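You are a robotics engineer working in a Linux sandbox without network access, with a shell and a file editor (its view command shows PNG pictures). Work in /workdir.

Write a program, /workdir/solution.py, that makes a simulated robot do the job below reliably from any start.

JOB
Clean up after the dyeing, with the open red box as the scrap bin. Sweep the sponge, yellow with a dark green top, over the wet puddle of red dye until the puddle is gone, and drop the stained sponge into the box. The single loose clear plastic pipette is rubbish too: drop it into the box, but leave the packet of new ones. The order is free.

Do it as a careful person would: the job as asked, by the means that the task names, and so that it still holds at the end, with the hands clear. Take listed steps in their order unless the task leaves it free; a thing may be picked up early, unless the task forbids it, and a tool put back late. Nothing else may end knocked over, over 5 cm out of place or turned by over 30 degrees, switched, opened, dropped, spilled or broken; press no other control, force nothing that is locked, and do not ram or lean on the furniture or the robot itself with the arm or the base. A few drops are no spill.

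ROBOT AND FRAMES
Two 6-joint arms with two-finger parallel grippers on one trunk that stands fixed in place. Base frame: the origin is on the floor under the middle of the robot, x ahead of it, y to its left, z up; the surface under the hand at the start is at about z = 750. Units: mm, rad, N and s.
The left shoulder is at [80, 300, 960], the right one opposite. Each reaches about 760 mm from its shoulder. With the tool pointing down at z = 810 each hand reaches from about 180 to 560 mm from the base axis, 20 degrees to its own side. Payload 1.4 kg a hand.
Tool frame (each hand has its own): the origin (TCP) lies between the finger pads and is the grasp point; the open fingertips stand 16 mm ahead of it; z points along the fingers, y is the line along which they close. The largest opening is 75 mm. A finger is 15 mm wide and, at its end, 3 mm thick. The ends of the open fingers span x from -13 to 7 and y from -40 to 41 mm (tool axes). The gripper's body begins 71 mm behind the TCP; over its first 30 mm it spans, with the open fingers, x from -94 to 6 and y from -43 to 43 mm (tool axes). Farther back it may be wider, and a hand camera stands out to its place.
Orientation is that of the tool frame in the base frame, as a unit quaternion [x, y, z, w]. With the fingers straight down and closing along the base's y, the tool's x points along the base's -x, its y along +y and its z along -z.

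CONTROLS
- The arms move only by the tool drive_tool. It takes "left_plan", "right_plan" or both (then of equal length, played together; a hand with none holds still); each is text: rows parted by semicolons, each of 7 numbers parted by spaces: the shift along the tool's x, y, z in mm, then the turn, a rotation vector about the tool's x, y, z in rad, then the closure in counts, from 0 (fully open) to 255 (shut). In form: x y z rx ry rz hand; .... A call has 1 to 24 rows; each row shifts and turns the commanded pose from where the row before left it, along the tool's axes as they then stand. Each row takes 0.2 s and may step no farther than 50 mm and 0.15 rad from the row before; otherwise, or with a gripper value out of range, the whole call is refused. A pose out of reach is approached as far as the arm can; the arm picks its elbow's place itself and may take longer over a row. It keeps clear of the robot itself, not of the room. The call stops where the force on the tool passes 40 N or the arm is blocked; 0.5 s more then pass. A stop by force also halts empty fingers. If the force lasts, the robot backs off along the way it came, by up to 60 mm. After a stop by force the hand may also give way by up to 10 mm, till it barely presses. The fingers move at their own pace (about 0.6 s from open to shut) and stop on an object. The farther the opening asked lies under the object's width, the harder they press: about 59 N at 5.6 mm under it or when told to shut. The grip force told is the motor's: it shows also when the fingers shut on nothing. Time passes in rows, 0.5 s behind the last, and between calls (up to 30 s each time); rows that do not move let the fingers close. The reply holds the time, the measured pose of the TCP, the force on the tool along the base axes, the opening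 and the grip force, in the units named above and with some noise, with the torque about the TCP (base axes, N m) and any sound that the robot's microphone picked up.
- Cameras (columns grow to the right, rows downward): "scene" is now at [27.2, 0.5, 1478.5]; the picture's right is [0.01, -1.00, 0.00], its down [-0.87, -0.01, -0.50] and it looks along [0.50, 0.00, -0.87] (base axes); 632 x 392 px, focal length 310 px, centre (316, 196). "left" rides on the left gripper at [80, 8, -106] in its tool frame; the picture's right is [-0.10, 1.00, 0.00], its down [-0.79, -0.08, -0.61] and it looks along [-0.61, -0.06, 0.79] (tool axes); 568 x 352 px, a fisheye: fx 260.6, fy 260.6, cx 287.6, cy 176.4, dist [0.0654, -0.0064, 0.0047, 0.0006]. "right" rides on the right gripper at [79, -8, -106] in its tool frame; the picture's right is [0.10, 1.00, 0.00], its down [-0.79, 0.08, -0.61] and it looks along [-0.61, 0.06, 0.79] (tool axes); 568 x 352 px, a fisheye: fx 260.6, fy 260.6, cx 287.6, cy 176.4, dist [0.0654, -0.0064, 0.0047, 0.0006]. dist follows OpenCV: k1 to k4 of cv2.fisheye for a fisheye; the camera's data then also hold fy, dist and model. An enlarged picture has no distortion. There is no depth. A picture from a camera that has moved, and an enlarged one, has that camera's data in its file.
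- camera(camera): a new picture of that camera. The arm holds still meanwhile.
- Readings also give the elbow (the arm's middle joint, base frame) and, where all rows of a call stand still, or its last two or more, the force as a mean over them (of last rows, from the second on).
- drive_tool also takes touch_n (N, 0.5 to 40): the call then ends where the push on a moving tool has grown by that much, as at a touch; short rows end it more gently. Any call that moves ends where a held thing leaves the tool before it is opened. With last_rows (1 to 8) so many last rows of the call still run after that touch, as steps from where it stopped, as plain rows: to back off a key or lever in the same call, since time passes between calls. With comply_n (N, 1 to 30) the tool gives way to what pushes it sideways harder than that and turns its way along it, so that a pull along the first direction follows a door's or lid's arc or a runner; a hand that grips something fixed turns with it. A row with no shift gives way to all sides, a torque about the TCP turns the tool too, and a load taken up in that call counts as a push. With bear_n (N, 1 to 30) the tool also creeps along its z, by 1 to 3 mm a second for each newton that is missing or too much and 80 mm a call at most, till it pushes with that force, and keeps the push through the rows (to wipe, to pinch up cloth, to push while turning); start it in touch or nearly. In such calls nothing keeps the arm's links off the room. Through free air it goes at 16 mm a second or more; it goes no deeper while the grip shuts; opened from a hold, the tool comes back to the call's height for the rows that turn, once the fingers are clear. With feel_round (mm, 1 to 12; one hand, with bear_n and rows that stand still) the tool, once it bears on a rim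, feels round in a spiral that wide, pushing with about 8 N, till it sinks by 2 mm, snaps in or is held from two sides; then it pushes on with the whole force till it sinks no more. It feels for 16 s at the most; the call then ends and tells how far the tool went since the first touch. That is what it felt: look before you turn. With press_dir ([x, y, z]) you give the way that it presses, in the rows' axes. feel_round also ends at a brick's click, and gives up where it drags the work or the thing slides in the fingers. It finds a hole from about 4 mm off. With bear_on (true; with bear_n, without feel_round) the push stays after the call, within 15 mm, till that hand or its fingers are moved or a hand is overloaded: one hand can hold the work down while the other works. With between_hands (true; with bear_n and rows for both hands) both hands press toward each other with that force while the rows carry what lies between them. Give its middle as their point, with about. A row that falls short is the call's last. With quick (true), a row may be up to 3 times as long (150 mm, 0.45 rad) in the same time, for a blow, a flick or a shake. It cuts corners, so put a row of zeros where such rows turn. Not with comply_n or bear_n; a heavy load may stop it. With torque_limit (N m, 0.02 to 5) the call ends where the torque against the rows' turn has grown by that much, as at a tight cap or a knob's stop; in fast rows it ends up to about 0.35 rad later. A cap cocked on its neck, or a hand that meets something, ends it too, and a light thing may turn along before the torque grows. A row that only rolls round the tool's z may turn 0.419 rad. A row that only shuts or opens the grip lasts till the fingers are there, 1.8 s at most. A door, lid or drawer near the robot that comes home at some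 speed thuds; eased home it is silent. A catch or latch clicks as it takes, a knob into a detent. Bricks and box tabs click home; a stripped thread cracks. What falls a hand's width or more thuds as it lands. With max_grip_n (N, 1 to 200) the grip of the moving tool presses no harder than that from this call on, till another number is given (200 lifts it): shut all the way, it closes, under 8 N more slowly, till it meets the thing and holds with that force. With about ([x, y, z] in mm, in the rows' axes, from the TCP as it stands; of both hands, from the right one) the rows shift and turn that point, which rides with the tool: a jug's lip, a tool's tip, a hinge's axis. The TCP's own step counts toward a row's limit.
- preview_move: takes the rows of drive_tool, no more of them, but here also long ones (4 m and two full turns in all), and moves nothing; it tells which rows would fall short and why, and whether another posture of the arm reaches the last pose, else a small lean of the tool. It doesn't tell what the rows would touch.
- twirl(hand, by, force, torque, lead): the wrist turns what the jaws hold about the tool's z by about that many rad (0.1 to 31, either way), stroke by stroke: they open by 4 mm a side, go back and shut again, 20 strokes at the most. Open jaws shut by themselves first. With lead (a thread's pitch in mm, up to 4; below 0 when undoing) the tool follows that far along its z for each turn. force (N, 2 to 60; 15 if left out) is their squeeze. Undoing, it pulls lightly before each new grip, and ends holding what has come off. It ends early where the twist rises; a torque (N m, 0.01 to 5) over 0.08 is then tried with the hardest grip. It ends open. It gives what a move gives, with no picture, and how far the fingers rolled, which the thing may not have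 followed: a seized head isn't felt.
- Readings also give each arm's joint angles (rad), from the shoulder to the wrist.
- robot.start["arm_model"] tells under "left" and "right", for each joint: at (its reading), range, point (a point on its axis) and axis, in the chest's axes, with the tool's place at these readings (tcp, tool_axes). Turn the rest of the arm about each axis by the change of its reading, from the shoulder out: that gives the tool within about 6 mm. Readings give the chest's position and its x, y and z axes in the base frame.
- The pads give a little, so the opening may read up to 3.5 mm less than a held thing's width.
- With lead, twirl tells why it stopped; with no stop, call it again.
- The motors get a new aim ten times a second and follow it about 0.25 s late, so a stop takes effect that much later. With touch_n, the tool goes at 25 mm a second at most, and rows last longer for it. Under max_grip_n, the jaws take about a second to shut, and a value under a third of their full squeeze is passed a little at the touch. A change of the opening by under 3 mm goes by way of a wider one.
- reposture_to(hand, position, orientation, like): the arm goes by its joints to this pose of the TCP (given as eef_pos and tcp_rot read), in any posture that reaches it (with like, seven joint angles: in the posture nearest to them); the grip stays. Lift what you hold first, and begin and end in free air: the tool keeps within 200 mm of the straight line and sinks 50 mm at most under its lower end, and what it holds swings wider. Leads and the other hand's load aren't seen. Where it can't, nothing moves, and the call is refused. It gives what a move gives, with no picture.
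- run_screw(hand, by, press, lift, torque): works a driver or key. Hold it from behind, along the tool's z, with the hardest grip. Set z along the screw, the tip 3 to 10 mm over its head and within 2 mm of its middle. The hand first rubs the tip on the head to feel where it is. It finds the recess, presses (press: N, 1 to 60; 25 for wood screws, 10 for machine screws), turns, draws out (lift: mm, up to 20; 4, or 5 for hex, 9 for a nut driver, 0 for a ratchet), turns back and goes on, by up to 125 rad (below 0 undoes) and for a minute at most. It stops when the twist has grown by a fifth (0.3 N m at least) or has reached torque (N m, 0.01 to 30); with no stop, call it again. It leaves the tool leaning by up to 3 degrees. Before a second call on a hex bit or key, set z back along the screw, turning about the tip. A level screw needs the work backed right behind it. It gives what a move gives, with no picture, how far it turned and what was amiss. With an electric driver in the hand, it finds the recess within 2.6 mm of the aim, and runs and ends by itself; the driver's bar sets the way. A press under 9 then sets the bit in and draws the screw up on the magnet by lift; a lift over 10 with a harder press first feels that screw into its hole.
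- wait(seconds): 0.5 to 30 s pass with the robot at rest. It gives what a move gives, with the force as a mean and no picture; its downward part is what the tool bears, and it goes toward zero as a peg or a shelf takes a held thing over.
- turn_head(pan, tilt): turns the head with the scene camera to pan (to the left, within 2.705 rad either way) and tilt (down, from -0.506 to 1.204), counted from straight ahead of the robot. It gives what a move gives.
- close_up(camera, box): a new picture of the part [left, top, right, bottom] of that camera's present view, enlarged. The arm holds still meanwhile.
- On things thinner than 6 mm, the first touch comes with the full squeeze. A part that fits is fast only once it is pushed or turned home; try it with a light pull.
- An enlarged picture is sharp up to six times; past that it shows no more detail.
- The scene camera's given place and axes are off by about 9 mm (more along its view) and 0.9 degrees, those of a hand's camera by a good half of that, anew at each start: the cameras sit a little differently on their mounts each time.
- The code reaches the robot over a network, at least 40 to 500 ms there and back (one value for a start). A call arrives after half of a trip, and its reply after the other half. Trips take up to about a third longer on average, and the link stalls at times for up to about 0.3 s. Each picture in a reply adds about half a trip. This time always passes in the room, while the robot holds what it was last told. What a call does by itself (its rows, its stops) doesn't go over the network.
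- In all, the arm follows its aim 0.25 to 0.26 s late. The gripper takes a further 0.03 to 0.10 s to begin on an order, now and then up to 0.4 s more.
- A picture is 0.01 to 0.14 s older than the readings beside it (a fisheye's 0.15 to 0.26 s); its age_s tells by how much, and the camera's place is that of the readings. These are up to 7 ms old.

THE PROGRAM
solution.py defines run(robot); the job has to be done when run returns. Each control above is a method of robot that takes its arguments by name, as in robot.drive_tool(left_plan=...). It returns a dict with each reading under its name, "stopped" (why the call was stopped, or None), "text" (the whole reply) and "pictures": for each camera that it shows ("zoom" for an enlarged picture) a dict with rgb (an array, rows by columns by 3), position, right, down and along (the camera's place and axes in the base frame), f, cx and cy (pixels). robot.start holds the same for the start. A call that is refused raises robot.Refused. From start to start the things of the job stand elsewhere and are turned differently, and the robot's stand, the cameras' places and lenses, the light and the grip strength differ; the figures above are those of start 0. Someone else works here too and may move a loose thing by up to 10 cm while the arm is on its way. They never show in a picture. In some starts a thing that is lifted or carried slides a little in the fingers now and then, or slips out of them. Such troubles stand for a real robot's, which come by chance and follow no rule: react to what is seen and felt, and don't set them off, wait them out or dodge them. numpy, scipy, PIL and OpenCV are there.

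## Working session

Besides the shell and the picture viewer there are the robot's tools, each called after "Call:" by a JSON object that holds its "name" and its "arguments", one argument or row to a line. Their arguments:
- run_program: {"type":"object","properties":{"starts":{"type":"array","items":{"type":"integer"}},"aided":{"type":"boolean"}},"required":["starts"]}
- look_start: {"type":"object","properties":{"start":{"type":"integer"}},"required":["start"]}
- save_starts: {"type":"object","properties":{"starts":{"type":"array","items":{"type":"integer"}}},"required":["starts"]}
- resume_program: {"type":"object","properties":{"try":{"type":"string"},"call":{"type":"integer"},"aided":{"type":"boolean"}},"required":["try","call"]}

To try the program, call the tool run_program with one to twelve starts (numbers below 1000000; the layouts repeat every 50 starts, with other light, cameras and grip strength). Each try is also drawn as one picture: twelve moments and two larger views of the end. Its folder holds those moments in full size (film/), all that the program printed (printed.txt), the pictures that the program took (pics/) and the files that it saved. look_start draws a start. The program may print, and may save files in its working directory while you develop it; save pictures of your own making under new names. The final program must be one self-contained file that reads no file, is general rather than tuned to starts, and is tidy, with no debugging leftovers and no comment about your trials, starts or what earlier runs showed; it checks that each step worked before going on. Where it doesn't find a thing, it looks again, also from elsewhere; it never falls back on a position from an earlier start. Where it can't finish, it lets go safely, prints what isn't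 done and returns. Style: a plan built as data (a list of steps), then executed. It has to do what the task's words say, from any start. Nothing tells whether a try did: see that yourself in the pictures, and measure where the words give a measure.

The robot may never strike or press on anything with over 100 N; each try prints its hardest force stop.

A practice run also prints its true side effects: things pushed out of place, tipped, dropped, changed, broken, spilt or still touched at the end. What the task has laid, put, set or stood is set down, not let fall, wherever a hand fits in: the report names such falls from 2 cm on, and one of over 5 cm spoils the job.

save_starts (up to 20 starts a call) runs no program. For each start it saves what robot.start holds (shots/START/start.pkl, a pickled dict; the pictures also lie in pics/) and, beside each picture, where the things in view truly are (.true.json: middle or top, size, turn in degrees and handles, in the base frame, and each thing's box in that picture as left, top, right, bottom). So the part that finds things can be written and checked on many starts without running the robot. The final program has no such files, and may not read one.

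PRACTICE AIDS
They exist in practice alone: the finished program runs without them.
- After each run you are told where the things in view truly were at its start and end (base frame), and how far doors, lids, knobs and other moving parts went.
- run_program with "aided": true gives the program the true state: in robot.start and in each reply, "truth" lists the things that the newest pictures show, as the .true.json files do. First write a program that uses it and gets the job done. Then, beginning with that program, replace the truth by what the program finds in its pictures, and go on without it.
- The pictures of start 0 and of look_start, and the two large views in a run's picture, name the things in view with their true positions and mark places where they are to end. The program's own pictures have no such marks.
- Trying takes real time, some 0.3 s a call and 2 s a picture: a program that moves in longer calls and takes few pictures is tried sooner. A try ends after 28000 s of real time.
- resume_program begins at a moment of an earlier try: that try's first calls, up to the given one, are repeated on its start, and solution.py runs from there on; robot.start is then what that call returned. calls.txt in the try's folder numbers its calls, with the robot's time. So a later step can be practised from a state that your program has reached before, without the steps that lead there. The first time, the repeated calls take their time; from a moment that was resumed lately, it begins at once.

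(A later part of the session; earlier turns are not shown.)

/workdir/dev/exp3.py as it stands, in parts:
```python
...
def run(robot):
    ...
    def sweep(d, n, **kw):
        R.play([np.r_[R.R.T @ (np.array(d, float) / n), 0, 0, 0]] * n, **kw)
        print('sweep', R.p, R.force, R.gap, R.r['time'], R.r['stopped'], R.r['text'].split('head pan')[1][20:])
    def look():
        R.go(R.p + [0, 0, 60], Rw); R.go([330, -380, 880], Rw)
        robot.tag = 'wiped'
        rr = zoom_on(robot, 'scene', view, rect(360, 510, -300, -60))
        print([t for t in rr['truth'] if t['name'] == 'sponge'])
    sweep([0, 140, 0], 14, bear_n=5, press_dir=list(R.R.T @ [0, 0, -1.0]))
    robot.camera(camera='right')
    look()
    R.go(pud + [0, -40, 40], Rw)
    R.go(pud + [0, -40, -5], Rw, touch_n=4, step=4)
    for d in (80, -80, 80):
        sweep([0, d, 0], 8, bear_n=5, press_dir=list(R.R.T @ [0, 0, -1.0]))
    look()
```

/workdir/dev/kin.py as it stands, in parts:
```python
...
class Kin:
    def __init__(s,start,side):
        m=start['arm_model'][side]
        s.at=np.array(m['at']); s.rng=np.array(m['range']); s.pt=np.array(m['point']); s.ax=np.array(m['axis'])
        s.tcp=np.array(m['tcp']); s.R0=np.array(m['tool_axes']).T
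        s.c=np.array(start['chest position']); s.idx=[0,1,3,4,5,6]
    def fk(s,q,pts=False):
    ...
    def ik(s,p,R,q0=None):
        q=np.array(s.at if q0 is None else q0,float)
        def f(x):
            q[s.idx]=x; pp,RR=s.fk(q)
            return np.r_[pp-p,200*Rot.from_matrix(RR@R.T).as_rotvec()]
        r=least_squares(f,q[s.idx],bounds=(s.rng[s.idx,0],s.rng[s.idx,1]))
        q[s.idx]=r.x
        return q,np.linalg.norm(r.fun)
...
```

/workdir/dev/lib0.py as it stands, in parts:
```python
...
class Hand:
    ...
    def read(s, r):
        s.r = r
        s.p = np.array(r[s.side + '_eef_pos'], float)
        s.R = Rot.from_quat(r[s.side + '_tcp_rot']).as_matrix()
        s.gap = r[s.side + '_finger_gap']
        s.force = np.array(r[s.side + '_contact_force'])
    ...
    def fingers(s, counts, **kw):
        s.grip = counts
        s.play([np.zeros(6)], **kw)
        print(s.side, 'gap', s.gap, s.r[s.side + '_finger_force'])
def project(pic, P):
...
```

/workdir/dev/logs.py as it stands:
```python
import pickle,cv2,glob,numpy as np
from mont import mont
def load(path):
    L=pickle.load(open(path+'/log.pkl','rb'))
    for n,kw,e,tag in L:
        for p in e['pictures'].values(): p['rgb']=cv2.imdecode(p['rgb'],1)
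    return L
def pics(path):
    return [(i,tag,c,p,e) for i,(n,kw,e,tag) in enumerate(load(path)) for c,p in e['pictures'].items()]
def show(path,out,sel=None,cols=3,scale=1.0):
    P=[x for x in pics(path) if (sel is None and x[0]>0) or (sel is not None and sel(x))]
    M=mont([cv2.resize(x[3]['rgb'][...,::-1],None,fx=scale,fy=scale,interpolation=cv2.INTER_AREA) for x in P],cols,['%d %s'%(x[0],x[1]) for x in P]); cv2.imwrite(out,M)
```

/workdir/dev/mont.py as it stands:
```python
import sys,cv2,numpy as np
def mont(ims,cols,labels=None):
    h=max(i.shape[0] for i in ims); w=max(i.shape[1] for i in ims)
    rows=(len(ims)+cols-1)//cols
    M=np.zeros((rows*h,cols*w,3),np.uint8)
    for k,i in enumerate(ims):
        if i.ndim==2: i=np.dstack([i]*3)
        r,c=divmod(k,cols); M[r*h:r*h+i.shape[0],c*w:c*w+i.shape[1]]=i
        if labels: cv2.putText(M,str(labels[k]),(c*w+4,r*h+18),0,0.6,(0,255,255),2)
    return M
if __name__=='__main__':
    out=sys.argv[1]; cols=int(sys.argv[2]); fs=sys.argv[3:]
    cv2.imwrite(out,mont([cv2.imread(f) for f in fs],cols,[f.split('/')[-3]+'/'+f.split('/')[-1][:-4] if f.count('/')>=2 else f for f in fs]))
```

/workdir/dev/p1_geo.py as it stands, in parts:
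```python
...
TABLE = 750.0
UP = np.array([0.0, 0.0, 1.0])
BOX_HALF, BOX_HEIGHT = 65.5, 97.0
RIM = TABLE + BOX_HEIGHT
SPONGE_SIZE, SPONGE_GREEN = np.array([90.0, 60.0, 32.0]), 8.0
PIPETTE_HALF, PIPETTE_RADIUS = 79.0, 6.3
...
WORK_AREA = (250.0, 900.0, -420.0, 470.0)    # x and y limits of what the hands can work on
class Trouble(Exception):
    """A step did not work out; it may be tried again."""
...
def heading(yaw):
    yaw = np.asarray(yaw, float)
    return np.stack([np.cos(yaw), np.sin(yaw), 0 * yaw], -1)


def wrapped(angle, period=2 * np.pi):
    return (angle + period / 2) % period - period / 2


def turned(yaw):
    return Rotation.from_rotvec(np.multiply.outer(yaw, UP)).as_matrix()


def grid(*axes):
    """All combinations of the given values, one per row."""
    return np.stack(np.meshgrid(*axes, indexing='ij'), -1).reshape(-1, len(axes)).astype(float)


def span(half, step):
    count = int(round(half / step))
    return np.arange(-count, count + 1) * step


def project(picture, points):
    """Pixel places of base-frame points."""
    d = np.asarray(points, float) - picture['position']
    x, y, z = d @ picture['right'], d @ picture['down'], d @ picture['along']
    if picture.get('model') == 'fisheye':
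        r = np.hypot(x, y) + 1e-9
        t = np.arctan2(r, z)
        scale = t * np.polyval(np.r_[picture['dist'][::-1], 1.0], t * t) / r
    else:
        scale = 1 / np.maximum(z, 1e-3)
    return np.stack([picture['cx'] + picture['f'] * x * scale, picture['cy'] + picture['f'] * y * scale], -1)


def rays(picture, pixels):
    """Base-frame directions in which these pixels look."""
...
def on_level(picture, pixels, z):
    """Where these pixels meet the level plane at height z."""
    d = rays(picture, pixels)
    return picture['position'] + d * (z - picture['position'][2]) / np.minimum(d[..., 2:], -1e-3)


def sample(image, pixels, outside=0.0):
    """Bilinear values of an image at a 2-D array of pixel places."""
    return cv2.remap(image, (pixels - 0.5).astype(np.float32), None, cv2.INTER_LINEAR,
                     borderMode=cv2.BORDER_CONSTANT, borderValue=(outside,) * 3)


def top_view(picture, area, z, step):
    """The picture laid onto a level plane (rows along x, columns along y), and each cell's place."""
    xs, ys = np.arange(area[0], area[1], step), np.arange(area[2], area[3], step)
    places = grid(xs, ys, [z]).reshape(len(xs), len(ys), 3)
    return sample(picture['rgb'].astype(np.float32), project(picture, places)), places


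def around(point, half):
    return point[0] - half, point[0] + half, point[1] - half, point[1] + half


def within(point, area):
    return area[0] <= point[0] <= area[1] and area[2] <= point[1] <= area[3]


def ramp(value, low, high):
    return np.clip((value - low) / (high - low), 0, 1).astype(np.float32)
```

View /workdir/dev/out/a.png

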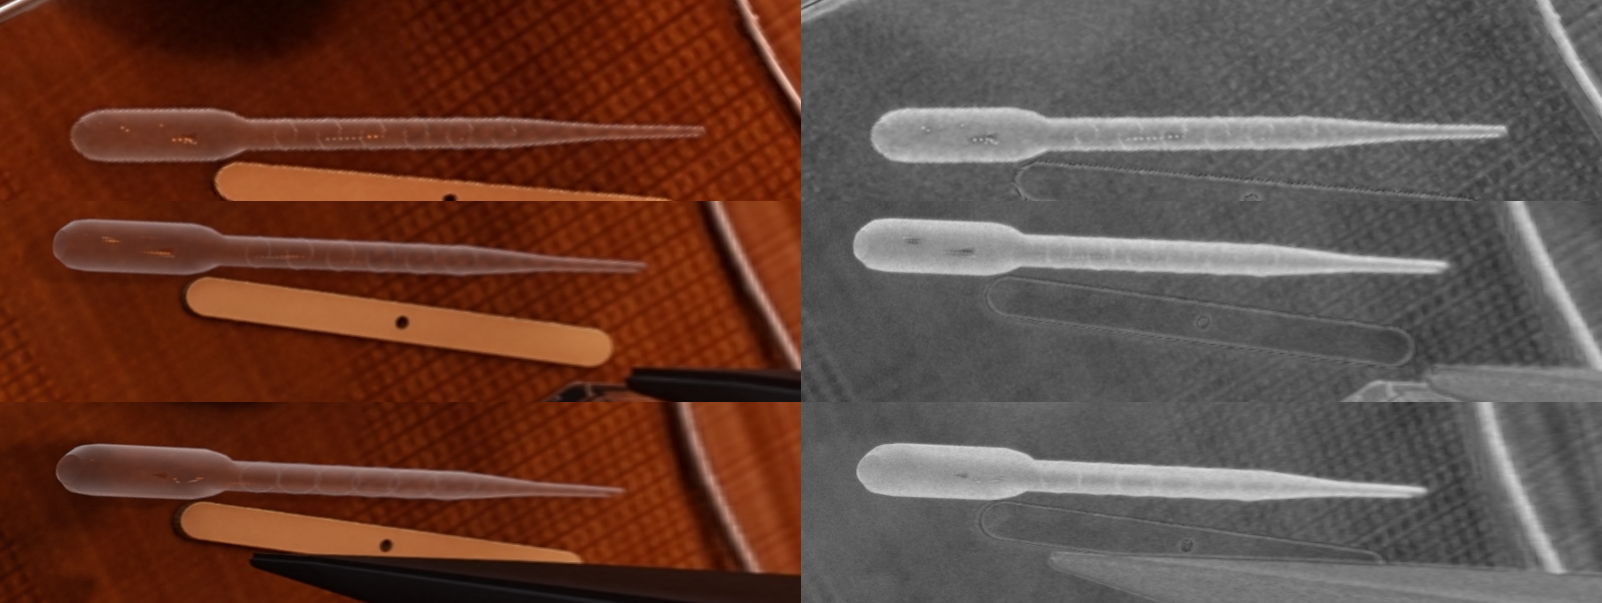

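```bash
cd /workdir/dev; cat > p2_see.py <<'E'


# ---------------------------------------------------------------- seeing

Thing = namedtuple('Thing', 'place yaw score size', defaults=(None,))
WOOD = np.array([1.0, 0.66, 0.44])           # the table's colour once a picture is balanced


def wood_gains(rgb):
    """Channel gains that take out a camera's colour cast, judged by the table's wood."""
    pixels = rgb.reshape(-1, 3).astype(np.float32) + 1
    r, g, b = pixels.T
    wood = pixels[(r > 130) & (r < 245) & (g > 0.54 * r) & (g < 0.82 * r) & (b > 0.55 * g) & (b < 0.78 * g)]
    return WOOD / np.median(wood / wood[:, :1], 0) if len(wood) > 500 else np.ones(3)


def colours(rgb):
    """How much each pixel looks like each of the colours that matter, from 0 to 1."""
    r, g, b = cv2.split(cv2.GaussianBlur(rgb, (0, 0), 0.7) + 1.0)
    tint, lit = b / g - g / r, ramp(r, 25, 40)
    return {
        'red': ramp(g / r, 0.24, 0.17) * lit,
        'lining': ramp(tint, 0.08, 0.15) * ramp(g / r, 0.28, 0.38),
        'green': ramp(g / r, 0.95, 1.15) * ramp(b / g, 0.85, 0.72) * ramp(g, 8, 14),
        'yellow': ramp(g / r, 0.42, 0.50) * ramp(tint, -0.15, -0.24) * ramp(g / r, 1.15, 0.95) * lit,
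        'wood': ramp(g / r, 0.44, 0.50) * ramp(abs(tint - 0.02), 0.15, 0.11) * ramp(r, 70, 90),
        'hand': ramp(r - b, 32, 22) * ramp(r, 105, 85) * ramp(g - b, 14, 9) * ramp(g / r, 0.35, 0.5),
    }


def blobs(mask, least):
    """The pixel places of each connected patch of a mask, the largest first."""
    _, labels, stats, _ = cv2.connectedComponentsWithStats(mask.astype(np.uint8))
    order = [i for i in np.argsort(-stats[:, 4]) if i and stats[i, 4] >= least]
    return [np.argwhere(labels == i)[:, ::-1] + 0.5 for i in order]


def softened(image, sigma=1.2):
    return cv2.GaussianBlur(image, (0, 0), sigma)


def cuboid_skin(size, step):
    """Points spread over the faces of an upright cuboid, with their outward normals."""
    ticks = [(np.arange(n) + 0.5) / n * s - s / 2 for s in size for n in [int(np.ceil(s / step))]]
    points, normals = [], []
    for axis, sign in grid([0, 1, 2], [-1, 1]).astype(int):
        face = grid(*[[sign * size[axis] / 2] if a == axis else ticks[a] for a in range(3)])
        points.append(face)
        normals.append(np.tile(np.eye(3)[axis] * sign, (len(face), 1)))
    return np.vstack(points), np.vstack(normals)


def fit_cuboid(picture, skin, paints, guess, period, reach):
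    """Place and yaw at which a painted cuboid matches the picture best.

    paints is a list of (which skin points, map of their colour).
    """
    points, normals = skin

    def scores(poses):
        turns = turned(poses[:, 2]).transpose(0, 2, 1)
        world = points @ turns + np.c_[poses[:, :2], np.full(len(poses), guess[2])][:, None]
        sight = picture['position'] - world
        weight = np.maximum(((normals @ turns) * sight).sum(-1), 0) / np.linalg.norm(sight, axis=-1) ** 3
        pixels = project(picture, world)
        match = sum((sample(paint, pixels[:, which], 0.5) * weight[:, which]).sum(1) for which, paint in paints)
        return match / weight.sum(1)

    shift, turn = reach / 3, np.pi / 12
    poses = np.r_[guess[:2], 0.0] + grid(span(reach, shift), span(reach, shift), np.arange(0, period, turn))
    for _ in range(6):
        score = scores(poses)
        best, shift, turn = poses[np.argmax(score)], shift / 2, turn / 2
        poses = best + grid(span(2 * shift, shift), span(2 * shift, shift), span(2 * turn, turn))
    return Thing(np.r_[best[:2], guess[2]], best[2], float(score.max()))


def best_of(things, least):
    return max((thing for thing in things if thing.score > least), key=lambda thing: thing.score, default=None)


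def find_box(picture):
    """The open box: red walls with a gold ribbon, under an opening that shows the pale lining."""
    paint = colours(picture['rgb'])
    hidden = 0.5 * paint['hand']
    inside = np.maximum.reduce([paint['lining'] * (1 - hidden), 0.7 * paint['green'], hidden])
    walls = np.maximum.reduce([paint['red'], 0.7 * paint['yellow'], hidden])
    skin = cuboid_skin([2 * BOX_HALF, 2 * BOX_HALF, BOX_HEIGHT], 10)
    opening = skin[1][:, 2] > 0
    paints = [(opening, softened(inside)), (~opening, softened(walls))]
    found = []
    for patch in blobs(cv2.dilate(paint['red'], np.ones((5, 5))) > 0.5, 300)[:6]:
        guess = on_level(picture, patch, TABLE + BOX_HEIGHT / 2).mean(0) + [45, 0, 0]
        if within(guess, (330, 930, -450, 200)):
            found.append(fit_cuboid(picture, skin, paints, guess, np.pi / 2, 75))
    return best_of(found, 0.6)


def box_corners(box, margin=0.0):
    half = BOX_HALF + margin
    return grid([-half, half], [-half, half], [-BOX_HEIGHT / 2, BOX_HEIGHT / 2]) @ turned(box.yaw).T + box.place


def behind_box(picture, box, places):
    """Which of these places the picture shows within the outline of the box."""
    mask = np.zeros(picture['rgb'].shape[:2], np.float32)
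    cv2.fillConvexPoly(mask, cv2.convexHull(project(picture, box_corners(box, 3)).astype(np.int32)), 1.0)
    return sample(mask, project(picture, places)) > 0.5


def find_sponge(picture, area):
    """The sponge on the table, however it lies. Its size is (along its yaw, across, upward)."""
    paint = colours(picture['rgb'])
    green, yellow = (softened(np.maximum(paint[name], 0.3 * paint['hand'])) for name in ('green', 'yellow'))
    lies = [((0, 1, 2), 2, 1), ((0, 1, 2), 2, -1), ((0, 2, 1), 1, 1), ((1, 2, 0), 1, 1)]
    found = []
    for patch in blobs(green + yellow > 0.7, 150)[:8]:
        places = on_level(picture, patch, TABLE + 20)
        middle = np.median(places, 0)
        if not within(middle, area) or np.ptp(places, axis=0).max() < 45:
            continue
        for order, axis, sign in lies:
            size = SPONGE_SIZE[list(order)]
            skin = cuboid_skin(size, 6)
            scourer = sign * skin[0][:, axis] > SPONGE_SIZE[2] / 2 - SPONGE_GREEN
            fit = fit_cuboid(picture, skin, [(scourer, green), (~scourer, yellow)],
                             np.r_[middle[:2], TABLE + size[2] / 2], np.pi if axis == 2 else 2 * np.pi, 30)
            found.append(fit._replace(size=size))
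            if fit.score > 0.78:
                return found[-1]
    return best_of(found, 0.58)


def find_puddle(picture, box):
    """The puddle: a round, deep red patch that lies flat on the wood. Its size is its radius."""
    step = 1.5
    view, places = top_view(picture, WORK_AREA, TABLE, step)
    paint = colours(view)
    found = []
    for patch in blobs((paint['red'] > 0.5) & ~behind_box(picture, box, places), 150):
        hull = cv2.convexHull(patch.astype(np.int32))
        centre, radius = cv2.minEnclosingCircle(hull)
        ring = np.array(centre) + (radius + 5) * heading(np.linspace(0, 2 * np.pi, 40))[None, :, :2]
        on_wood = sample(paint['wood'], ring).mean()
        if 14 < radius * step < 60 and on_wood > 0.55 and cv2.contourArea(hull) > 0.45 * np.pi * radius ** 2:
            found.append(Thing(places[int(centre[1]), int(centre[0])], 0.0, on_wood * len(patch), radius * step))
    return best_of(found, 0)


# Stretches of the pipette from its bulb on: middle, length, lanes inside it, lane beside it.
PIPETTE_PARTS = [(-67, 14, (-4, 0, 4), 9.5), (-51, 16, (-4, 0, 4), 9.5),
                 (-22, 18, (-1.5, 1.5), 6.5), (-3, 18, (-1.5, 1.5), 6.5), (16, 18, (-1.5, 1.5), 6.5)]


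def haze(rgb):
    """Blue in excess of what wood and bamboo have: clear plastic adds it to whatever lies under it."""
    r, g, b = cv2.split(rgb + 4.0)
    return b - g * g / r


def pipette_contrasts(picture, cloud, poses):
    """For poses (x, y, yaw), how much each part of a pipette there stands out from its sides."""
    along, across = heading(poses[:, 2]), heading(poses[:, 2] + np.pi / 2)
    middle = np.c_[poses[:, :2], np.full(len(poses), TABLE + PIPETTE_RADIUS)]

    def lane(start, length, side):
        ticks = start + np.linspace(-length / 2, length / 2, 8)
        points = (middle + side * across)[:, None] + ticks[:, None] * along[:, None]
        return sample(cloud, project(picture, points)).mean(1)

    parts = [np.min([lane(at, length, side) for side in inner], 0)
             - np.maximum(lane(at, length, beside), lane(at, length, -beside))
             for at, length, inner, beside in PIPETTE_PARTS]
    bulb_end = lane(-74, 5, 0) - lane(-84, 5, 0)
    shoulders = [lane(-45, 6, side) - lane(-31, 6, side) for side in (-5.2, 5.2)]
    return np.stack(parts + [bulb_end, np.mean(shoulders, 0)], 1)


def pipette_candidates(cloud, count):
    """Poses (row, column, yaw) in a haze map of 1 mm cells at which a pipette's outline fits roughly."""
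    size = int(np.hypot(*cloud.shape)) + 2
    found = []
    for yaw in np.radians(np.arange(0, 180, 4)):
        matrix = np.c_[heading([yaw, yaw + np.pi / 2])[:, 1::-1].T, [0, 0]]
        matrix[:, 2] = np.array(cloud.shape[::-1]) / 2 - matrix[:, :2] @ [size / 2, size / 2]
        lanes = cv2.blur(cv2.warpAffine(cloud, matrix, (size, size), flags=cv2.WARP_INVERSE_MAP | cv2.INTER_LINEAR), (17, 2))
        ridges = {}
        for _, _, inner, beside in PIPETTE_PARTS:
            if beside not in ridges:
                inside = np.minimum.reduce([np.roll(lanes, int(side), 0) for side in inner])
                ridges[beside] = inside - np.maximum(*(np.roll(lanes, side, 0) for side in (int(beside + 1), -int(beside + 1))))
        for sign in (1, -1):
            score = np.minimum.reduce([np.roll(ridges[beside], -sign * at, 1) for at, _, _, beside in PIPETTE_PARTS])
            _, peak, _, where = cv2.minMaxLoc(score)
            found.append((peak, *(matrix @ [*where, 1])[::-1], yaw + (sign < 0) * np.pi))
    return np.array(sorted(found, reverse=True)[:count])[:, 1:]


def find_pipette(picture, area, box=None):
    """The loose pipette; its yaw points from the bulb to the tip."""
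    cloud = softened(haze(picture['rgb']), 0.8)
    view, places = top_view(picture, area, TABLE + PIPETTE_RADIUS, 1.0)
    seen = view.max(-1) > 0
    if box:
        seen &= ~behind_box(picture, box, places)
    found = []
    for row, column, yaw in pipette_candidates(np.where(seen, softened(haze(view), 0.7), 0).astype(np.float32), 6):
        best = np.array([area[0] + row, area[2] + column, yaw])
        for slide, shift, turn in ((3, 1, 0.02), (1, 0.4, 0.008)):
            steps = grid(span(4 * slide, slide), span(3 * shift, shift), span(3 * turn, turn))
            steps[:, 1] += 30 * steps[:, 2]
            poses = best + steps @ turned(best[2]).T
            parts = pipette_contrasts(picture, cloud, poses)
            best = poses[np.argmax(parts.mean(1) + parts.min(1))]
        parts = pipette_contrasts(picture, cloud, best[None])[0]
        found.append(Thing(np.r_[best[:2], TABLE + PIPETTE_RADIUS], best[2], float(parts[:5].min()), parts))
    return best_of(found, 1.0)


def camera_shift(pictures, position, rotation, gap):
    """How far a hand's camera sits from its stated place (tool axes), told by the open fingertips.

    The pictures are from different poses, the last one from the pose given: only the
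    fingers are dark in all of them. None if the fingertips are not made out.
    """
    picture = pictures[-1]
    dark = np.minimum.reduce([colours(each['rgb'])['hand'] for each in pictures]) > 0.5
    patches = blobs(cv2.morphologyEx(dark.astype(np.uint8), cv2.MORPH_OPEN, np.ones((2, 2))), 2000)
    if not patches:
        return None
    fingers = np.vstack(patches)
    lhs, rhs = [], []
    for side in (-1, 1):
        tip = position + rotation @ [4.0, side * (gap / 2 + 1.7), 16.0]
        near = fingers[(abs(fingers - project(picture, tip)) < 32).all(1)]
        if len(near) < 30:
            return None
        top = near[near[:, 1] < near[:, 1].min() + 2.5]
        ray = rays(picture, [top[:, 0].mean(), top[:, 1].min() - 1.5])
        across = np.eye(3) - np.outer(ray, ray) / (ray @ ray)
        lhs.append(across)
        rhs.append(across @ (tip - picture['position']))
    shift, misfit = np.linalg.lstsq(np.vstack(lhs), np.hstack(rhs), rcond=None)[:2]
    return shift @ rotation if np.linalg.norm(shift) < 18 and misfit[0] < 5 else None
E
sed -i "s/return sample(picture\['rgb'\].astype(np.float32), project/return sample(picture['rgb'], project/" p1_geo.py
cat > t_see.py <<'E'
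import pickle,json,time,sys
exec(open('p1_geo.py').read()+open('p2_see.py').read())
from logs import pics
def bal(pic,g=None):
    g=wood_gains(pic['rgb']) if g is None else g
    return dict(pic,rgb=(pic['rgb']*g).astype(np.float32))
if __name__=='__main__':
  S=[];C=[]
  for s in range(36):
    d=pickle.load(open(f'../shots/{s}/start.pkl','rb')); pic=bal(d['pictures']['scene'])
    T={t['name']:t for t in json.load(open(f'../shots/{s}/pics/000_scene.true.json'))['things']}
    b=find_box(pic); sp=find_sponge(pic,WORK_AREA); p=find_puddle(pic,b)
    S.append([b.score,sp.score,*((b.place-T['gift box']['centre'])-(sp.place-T['sponge']['centre']))[:2],np.degrees(wrapped(b.yaw-np.radians(T['gift box']['yaw']),np.pi/2)),p.size if p else -1,sp.size[2]])
    for side in ('left','right'):
        c=camera_shift([bal(d['pictures'][side])],np.array(d[side+'_eef_pos']),Rotation.from_quat(d[side+'_tcp_rot']).as_matrix(),75.2)
        if c is None: print('noshift',s,side)
        else: C.append(c)
  S=np.array(S); print(S.min(0).round(2),S.max(0).round(2),S.std(0).round(2),sep='\n'); print(np.mean(C,0),np.std(C,0))
  for r in ['005_start%d'%s for s in (2,9,12,13,20,22)]+['004_start0']:
    P=pics('../runs/'+r); G={x[2]:wood_gains(x[3]['rgb']) for x in P[:3]}
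    for x in P[3:]:
        if x[2]!='zoom' or x[0]>24: continue
        T={t['name']:t for t in x[4]['truth']}; cam='left' if x[1].startswith('pip') else 'scene'
        t=time.time(); p=find_pipette(bal(x[3],G[cam]),(330,780,-200,420) if cam=='scene' else around([490,260],120))
        if p: print(r,x[1],(p.place-T['pipette']['centre']).round(1),round(np.degrees(p.yaw),1),p.size.round(1),'%.1fs'%(time.time()-t))
        else: print(r,x[1],None)
E
python3 t_see.py
```

```text
noshift 1 left
noshift 9 right
noshift 17 left
noshift 25 left
[ 0.7   0.73 -9.48 -7.26 -6.44 29.89 32.  ]
[ 0.92  0.9   9.54  9.5  11.81 34.61 32.  ]
[0.06 0.04 4.2  4.33 4.15 1.14 0.  ]
[-0.61142204 -0.10746405  2.36237087] [4.70172213 3.71768577 4.82948753]
005_start2 survey [-0.1  2.4 -1.7] 33.8 [ 8.   6.   9.3 12.5 10.1 13.4 11.8] 0.9s
005_start2 surveyp [ 1.5  3.6 -1.7] 35.0 [ 9.1  9.1 11.  12.9 12.4 15.9 16.3] 0.8s
005_start9 survey [45.8 31.4 -1.7] 34.2 [11.4 14.  10.7 13.9 12.9  2.   0.6] 0.9s
005_start9 surveyp [28.6 20.1 -1.7] 35.0 [ 9.4  8.9 11.  11.8 13.3  1.6  1.1] 0.7s
005_start12 survey [15.7 15.3 -1.7] 32.9 [11.  11.7 12.4 13.  12.   1.5  0.6] 0.8s
005_start12 surveyp [-10.5  -1.4  -1.7] 32.7 [11.1 11.4 13.9 14.5 13.9 17.3 15.9] 0.8s
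005_start13 survey [-18.9  -2.7  -1.7] 34.9 [11.6 10.7 11.7 12.5 12.3 14.8 13.2] 0.8s
005_start13 surveyp [-19.2  -2.3  -1.7] 34.9 [11.6 11.7 14.6 14.7 13.3 16.5 17.5] 0.8s
005_start20 survey [ 8.  13.8 -1.7] 34.6 [ 9.2  9.1  9.6 11.5 10.4 13.1 13. ] 0.8s
005_start20 surveyp [ 7.1 13.3 -1.7] 34.9 [11.4 10.7 12.2 13.8 13.  14.8 19.3] 0.8s
005_start22 survey [ 5.2 -6.9 -1.7] 33.7 [12.5 12.6 14.  15.3 14.  18.3 12.4] 0.9s
005_start22 surveyp [ 6.6 -5.5 -1.7] 33.7 [13.  13.  15.5 16.7 15.9 18.6 17.8] 1.0s
004_start0 survey [ 100.9 -411.1   -1.7] 284.0 [ 2.6  3.3  3.4  3.4  2.5 13.   2.8] 0.9s
004_start0 surveyp [-7.7  5.1 -1.7] 33.1 [10.3 10.4 11.5 11.7 13.4 13.  17.8] 0.8s
004_start0 pip110 [ -0.7 -13.9  -1.7] 35.4 [11.2 11.1 13.6 14.5 16.1 15.2 17.8] 0.2s
004_start0 pip60 [ -3.4 -11.6  -1.7] 35.2 [13.1 12.6 15.5 17.  17.8 15.6 17.9] 0.2s
004_start0 pip35 [-3.  -8.3 -1.7] 34.5 [11.8 11.8 15.3 16.3 16.2 13.  14.9] 0.2s
004_start0 piptouch [-2.5 -5.3 -1.7] 35.9 [ 9.   9.2 14.8 17.7 18.4 10.6 15. ] 0.2s
```

```bash
cd /workdir/dev; python3 - <<'E'
s=open('p2_see.py').read()
a=s.index("    for row, column, yaw in pipette_candidates("); b=s.index("def camera_shift")
s=s[:a]+'''    for row, column, yaw in pipette_candidates(np.where(seen, softened(haze(view), 0.7), 0).astype(np.float32), 6):
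        best = np.array([area[0] + row, area[2] + column, yaw])
        for reach, slide, shift, turn in ((48, 4, 1.2, 0.025), (4, 1, 0.4, 0.008)):
            steps = grid(span(reach, slide), span(2 * shift, shift), span(2 * turn, turn))
            steps[:, 1] += 30 * steps[:, 2]
            poses = best + steps @ turned(best[2]).T
            parts = pipette_contrasts(picture, cloud, poses)
            pick = np.argmax(parts.mean(1) + parts.min(1))
            best = poses[pick]
        found.append(Thing(np.r_[best[:2], TABLE + PIPETTE_RADIUS], best[2], float(parts[pick].min()), parts[pick]))
    return best_of(found, 1.0)


'''+s[b:]
open('p2_see.py','w').write(s)
E
cat > p3_arm.py <<'E'


# ---------------------------------------------------------------- the arms

FINGERS_DOWN = np.diag([-1.0, 1.0, -1.0])
TIP = np.array([-2.0, 0.0, 16.0])            # middle of the fingertips, in tool axes
WIDE_OPEN = 75.0
TRAVEL_FLOOR = RIM + 25                      # nothing on the hand goes lower than this on the way


def tool_rotation(yaw, pitch, roll=0.0):
    """Fingers down and facing along yaw, then leant forward by pitch and sideways by roll."""
    angles = np.stack(np.broadcast_arrays(yaw, roll, np.negative(pitch)), -1)
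    return Rotation.from_euler('ZXY', angles).as_matrix() @ FINGERS_DOWN


def hand_shape(gap):
    """Points over the fingers, body and camera of a hand, in tool axes."""
    parts = []
    for t in np.linspace(0, 1, 9):
        xs = np.linspace(-10 - 84 * t, 6, 3 + int(7 * t))
        ys = gap / 2 + np.linspace(0, 3 + 36 * t, 2 + int(2 * t))
        parts.append(grid(xs, np.r_[-ys, ys], [16 - 84 * t]))
    parts.append(grid(np.linspace(-96, 8, 7), np.linspace(-48, 48, 7), [-72, -90, -108]))
    parts.append(grid([-80, -43, -6], [-36, 0, 36], [-130, -160, -190, -220]))
    parts.append(grid([62, 80, 98], [-25, -8, 8, 25], [-124, -106, -88]))
    parts.append(grid([15, 30, 45], [0], [-125]))
    return np.vstack(parts)


def placed(points, position, rotation):
    """Tool-frame points in the base frame, for one pose or for many."""
    return points @ np.swapaxes(rotation, -1, -2) + np.asarray(position)[..., None, :]


def box_clearance(box, points):
    """The least distance of each set of points from the four walls of the box."""
    local = abs((points - box.place) @ turned(box.yaw))[..., :2] - BOX_HALF
    sideways = np.where(local.max(-1) < 0, -local.max(-1) - 2, np.linalg.norm(np.maximum(local, 0), axis=-1))
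    return np.hypot(sideways, np.maximum(points[..., 2] - RIM, 0)).min(-1)


class Arm:
    """The reach of one arm. A posture is (swing, wrist radius, wrist height, lean, side lean, roll)."""

    FOREARM_BEND = 0.24

    def __init__(self, start, side):
        model = start['arm_model'][side]
        joints = np.array(model['point']) + start['chest position']
        tcp = np.array(model['tcp']) + start['chest position']
        wrist = np.r_[joints[6][:2], joints[5][2]]
        self.base = np.r_[joints[0][:2], 0.0]
        self.shoulder = np.array([np.linalg.norm((joints[1] - joints[0])[:2]), joints[1][2]])
        self.upper, self.fore = np.linalg.norm(joints[3] - joints[1]), np.linalg.norm(joints[4] - joints[3])
        self.link = np.linalg.norm(wrist - joints[4])
        self.wrist = np.array(model['tool_axes']) @ (wrist - tcp)
        self.bend_limit, self.roll_limit = model['range'][4][1], model['range'][6][1]

    def bearing(self, place):
        return np.arctan2(*(place - self.base)[1::-1])

    def posture(self, position, rotation):
        wrist = position + rotation @ self.wrist - self.base
        swing = np.arctan2(wrist[..., 1], wrist[..., 0])
        local = turned(-swing) @ rotation @ FINGERS_DOWN
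        lean = np.arctan2(-local[..., 0, 2], local[..., 2, 2])
        return np.stack([swing, np.hypot(wrist[..., 0], wrist[..., 1]) - self.link * np.sin(lean),
                         wrist[..., 2] + self.link * np.cos(lean), lean,
                         np.arcsin(np.clip(-local[..., 1, 2], -1, 1)),
                         np.arctan2(local[..., 1, 0], local[..., 1, 1])], -1)

    def pose(self, posture):
        swing, radius, height, lean, side, roll = posture
        rotation = turned(swing) @ Rotation.from_euler('YXZ', [-lean, side, roll]).as_matrix() @ FINGERS_DOWN
        wrist = self.base + heading(swing) * (radius + self.link * np.sin(lean)) + UP * (height - self.link * np.cos(lean))
        return wrist - rotation @ self.wrist, rotation

    def slack(self, position, rotation):
        """How far these poses are inside the arm's reach and joint ranges, in mm or its like."""
        _, radius, height, lean, side, roll = np.moveaxis(self.posture(position, rotation), -1, 0)
        out, up = radius - self.shoulder[0], height - self.shoulder[1]
        stretch = np.hypot(out, up)
        cosine = (self.fore ** 2 + stretch ** 2 - self.upper ** 2) / (2 * self.fore * stretch)
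        bend = np.pi - lean - np.arctan2(out, up) - np.arccos(np.clip(cosine, -1, 1)) - self.FOREARM_BEND
        return np.minimum.reduce([self.upper + self.fore - stretch, out - 120, 200 * (self.bend_limit - abs(bend)),
                                  200 * (1.2 - abs(side)), 200 * (self.roll_limit - abs(roll))])


class Hand:
    """One arm with its gripper and camera."""

    def __init__(self, robot, side):
        self.robot, self.side, self.arm = robot, side, Arm(robot.start, side)
        self.gains = wood_gains(robot.start['pictures'][side]['rgb'])
        self.camera_shift = None
        self.opening = WIDE_OPEN
        self.load = None
        outward = 1 if side == 'left' else -1
        self.rest = np.array([270.0, 450.0 * outward, 930.0]), tool_rotation(0.6 * outward, 0.0)
        self.read(robot.start)

    def read(self, reply):
        self.position = np.array(reply[self.side + '_eef_pos'], float)
        self.rotation = Rotation.from_quat(reply[self.side + '_tcp_rot']).as_matrix()
        self.gap = reply[self.side + '_finger_gap']
        self.squeeze = reply[self.side + '_finger_force']

    def look(self, points=None):
        """A picture from the hand's camera, enlarged on the points if any are given."""
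        self.frame = picture = take_picture(self.robot, self.side, self.gains)
        if points is not None:
            picture = take_close_up(self.robot, self.side, self.gains, self.frame, points)
        if self.camera_shift is not None:
            picture['position'] = picture['position'] + self.rotation @ self.camera_shift
        return picture

    def shape(self):
        points = hand_shape(max(self.gap, self.opening))
        return np.vstack([points, self.load.points]) if self.load else points

    def play(self, steps, **options):
        """Run rows of (shift, turn). Returns why the arm stopped early, if it did."""
        counts = round(255 * (1 - self.opening / WIDE_OPEN))
        for first in range(0, len(steps), 24):
            plan = '; '.join(' '.join('%.4f' % value for value in step) + ' %d' % counts
                             for step in steps[first:first + 24])
            reply = self.robot.drive_tool(**{self.side + '_plan': plan}, **options)
            self.read(reply)
            if reply['stopped']:
                return reply['stopped']
        return None

    def steps(self, poses, stride):
        """Rows that lead from the measured pose through these poses."""
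        position, rotation, steps = self.position, self.rotation, []
        for goal, facing in poses:
            turn = Rotation.from_matrix(rotation.T @ facing).as_rotvec()
            count = int(max(1, np.ceil(np.linalg.norm(goal - position) / stride), np.ceil(np.linalg.norm(turn) / 0.13)))
            for i in range(count):
                axes = rotation @ Rotation.from_rotvec(turn * i / count).as_matrix()
                steps.append(np.r_[(goal - position) @ axes, turn] / count)
            position, rotation = goal, facing
        return steps

    def follow(self, poses, stride=30.0, **options):
        stopped = self.play(self.steps(poses, stride), **options)
        if stopped:
            raise Trouble('the %s hand was stopped: %s' % (self.side, stopped))

    def move(self, position, rotation, tolerance=6.0, stride=20.0):
        """Go straight there, then make up for what the soft joints fell short."""
        for _ in range(5):
            self.follow([(position, rotation)], stride)
            if np.linalg.norm(self.position - position) < tolerance:
                return
        if np.linalg.norm(self.position - position) > 15:
            raise Trouble('the %s hand does not get where it should' % self.side)

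    def raised(self, position, rotation):
        """This pose lifted to the height of travel, and drawn in if it is then out of reach."""
        lowest = placed(self.shape(), position, rotation)[:, 2].min()
        position = position + UP * max(0.0, TRAVEL_FLOOR - lowest)
        for _ in range(20):
            if self.arm.slack(position, rotation) > 3:
                break
            position = position - 3 * heading(self.arm.bearing(position))
        return position, rotation

    def rise(self):
        position, rotation = self.raised(self.position, self.rotation)
        if position[2] > self.position[2] + 5:
            self.move(position, rotation, tolerance=12)

    def travel(self, position, rotation):
        """Rise, and go over everything on the table to above this pose."""
        self.rise()
        goal = self.raised(position, rotation)
        start, end = self.arm.posture(self.position, self.rotation), self.arm.posture(*goal)
        count = int(np.ceil((abs(end - start) / [0.05, 25, 25, 0.07, 0.07, 0.11]).max()))
        path = [self.raised(*self.arm.pose(start + (end - start) * t)) for t in np.linspace(0, 1, count + 1)[1:-1]]
        self.follow(path + [goal], stride=45)

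    def park(self):
        if np.linalg.norm(self.position - self.rest[0]) > 40:
            self.travel(*self.rest)

    def fingers(self, opening, **options):
        self.opening = opening
        self.play([np.zeros(6)], **options)

    def bearing_down(self, force):
        return {'bear_n': force, 'press_dir': (-UP @ self.rotation).tolist()}

    def touch_down(self, force):
        """Sink until the hand bears lightly on what is under it."""
        for _ in range(3):
            height = self.position[2]
            self.play([np.zeros(6)] * 7, **self.bearing_down(force))
            if height - self.position[2] < 8:
                return

    def holds(self):
        """Whether the fingers still feel the load; a lost one is forgotten."""
        if self.load and not (self.gap > self.load.least_gap and self.squeeze > 3):
            self.load = None
        return self.load is not None


def balanced(picture, gains):
    return dict(picture, rgb=(picture['rgb'] * gains).astype(np.float32))


def take_picture(robot, camera, gains):
    return balanced(robot.camera(camera=camera)['pictures'][camera], gains)


def take_close_up(robot, camera, gains, frame, points):
    """An enlarged picture of these points; frame is a whole picture from the camera's present place."""
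    size = np.array(frame['rgb'].shape[1::-1])
    pixels = project(frame, points)
    low = np.clip(pixels.min(0), 0, size - 40)
    high = np.clip(pixels.max(0), low + 40, size)
    reply = robot.close_up(camera=camera, box=[int(value) for value in (*low, *high)])
    return balanced(reply['pictures']['zoom'], gains)
E
cat > t_arm.py <<'E'
import pickle
exec(open('p1_geo.py').read()+open('p2_see.py').read()+open('p3_arm.py').read())
from kin import Kin
d=pickle.load(open('../shots/3/start.pkl','rb'))
rng=np.random.default_rng(0)
for side in ('left','right'):
    A=Arm(d,side);K=Kin(d,side); print(A.base,A.shoulder,A.upper,A.fore,A.link,A.wrist)
    bad=0
    for i in range(150):
        p=np.array([rng.uniform(300,750),rng.uniform(-300,300),rng.uniform(760,900)]); R=tool_rotation(rng.uniform(-2,2),rng.uniform(0,1),rng.uniform(-.5,.5))
        s=A.slack(p,R); po=A.posture(p,R); pp,RR=A.pose(po); assert np.allclose(pp,p) and np.allclose(RR,R)
        if abs(s)>4 and s>-60:
            q,e=K.ik(p,R)
            if (e<.5)!=(s>0): print(side,s,e,q.round(2),po.round(2))
E
python3 t_see.py | tail -18 | cut -c1-110; python3 t_arm.py
```

```text
005_start2 survey [-0.1  2.4 -1.7] 33.9 [ 8.   6.   9.3 12.6 10.3 13.4 11.7] 0.7s
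005_start2 surveyp [ 1.5  3.6 -1.7] 34.9 [ 9.1  9.  11.2 13.  12.5 15.7 17.1] 0.8s
005_start9 survey [10.4  7.6 -1.7] 33.9 [ 9.1  7.8 10.5 11.7 11.2 16.1 11.8] 0.8s
005_start9 surveyp [10.9  8.  -1.7] 34.1 [ 9.4  9.5 11.9 12.1 12.  14.7 15.7] 0.7s
005_start12 survey [-9.6 -0.6 -1.7] 33.6 [11.1 10.9 13.  14.  11.5 16.3 12.3] 0.7s
005_start12 surveyp [-10.5  -1.4  -1.7] 32.5 [11.4 11.4 14.5 14.8 14.  17.5 15.8] 0.7s
005_start13 survey [-19.   -2.7  -1.7] 34.9 [11.6 10.8 11.7 12.5 12.3 14.8 13.1] 0.7s
005_start13 surveyp [-20.   -2.9  -1.7] 35.0 [11.7 11.8 14.3 14.8 13.2 15.7 17.7] 0.7s
005_start20 survey [ 8.  13.7 -1.7] 34.6 [ 9.2  9.2  9.6 11.5 10.4 13.1 13. ] 0.9s
005_start20 surveyp [ 6.8 13.2 -1.7] 34.4 [11.5 10.5 12.6 14.  13.2 14.7 20.1] 0.8s
005_start22 survey [ 5.9 -6.8 -1.7] 33.4 [12.2 12.5 14.3 15.2 13.9 19.2 12.9] 0.9s
005_start22 surveyp [ 6.5 -5.9 -1.7] 33.4 [13.1 13.  14.9 15.2 15.2 18.9 18. ] 0.8s
004_start0 survey [ 100.7 -411.1   -1.7] 284.0 [ 2.7  3.3  3.4  3.1  2.7 13.2  2.6] 0.9s
004_start0 surveyp [-8.4  4.7 -1.7] 33.1 [10.3 10.3 11.7 11.7 13.  13.3 17.4] 0.7s
004_start0 pip110 [  0.1 -13.3  -1.7] 35.3 [11.2 11.3 13.4 14.9 16.2 14.3 17.7] 0.2s
004_start0 pip60 [ -3.3 -11.6  -1.7] 35.3 [12.7 12.8 15.1 16.8 17.9 15.5 18.3] 0.2s
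004_start0 pip35 [-2.9 -8.5 -1.7] 34.3 [11.7 11.7 14.5 15.3 15.1 13.  15.9] 0.2s
004_start0 piptouch [-0.3 -4.5 -1.7] 37.4 [ 9.3 10.8 11.2 16.7 18.3 10.5 14.4] 0.2s
[ 60.  300.1   0. ] [ 20.00025 960.2    ] 264.03647475301597 252.22571240854887 73.80270997734428 [-4.4192320e+01  1.3762000e-01 -1.6657411e+02]
[  60.  -299.9    0. ] [ 20.  960.2] 263.99162865515257 252.30961139045021 73.80196474349442 [ -44.11725   -0.22616 -166.49161]
```

```bash
cd /workdir/dev; cat > t_v.py <<'E'
from t_see import *
from logs import mont
ims=[]
P=pics('../runs/006_start0'); G=wood_gains(P[0][3]['rgb'])
for x in P:
    if x[1]=='wiped':
        pic=bal(x[3],G); v,pl=top_view(pic,around([433,-183],70),750,.5)
        r,g,b=[np.log(c+1) for c in cv2.split(softened(v,3))]
        ims.append(v[...,::-1].clip(0,255).astype(np.uint8))
        for f in (r-g,r+b-2*g,r-b,(r-g)-.5*(r-b)+.0*r):
            ims.append(((f-np.median(f))*1500+100).clip(0,255).astype(np.uint8))
        print([ (c[120:160,120:160].mean()-c[120:160,230:270].mean()).round(3) for c in (r,g,b)])
        X=np.stack([c[:,220:].ravel() for c in (r,g,b)]); w,V=np.linalg.eigh(np.cov(X)); print(np.sqrt(w),V.T.round(2))
cv2.imwrite('out/a.png',mont(ims,5))
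E
python3 t_v.py
```

```text
[np.float32(-0.045), np.float32(-0.249), np.float32(-0.302)]
[0.00778296 0.01709036 0.29623924] [[ 0.4  -0.81  0.43]
 [-0.84 -0.13  0.53]
 [-0.37 -0.57 -0.73]]
[np.float32(-0.002), np.float32(-0.063), np.float32(-0.072)]
[0.00687517 0.01608127 0.29730484] [[ 0.51 -0.79  0.36]
 [-0.78 -0.24  0.58]
 [-0.37 -0.57 -0.73]]
```

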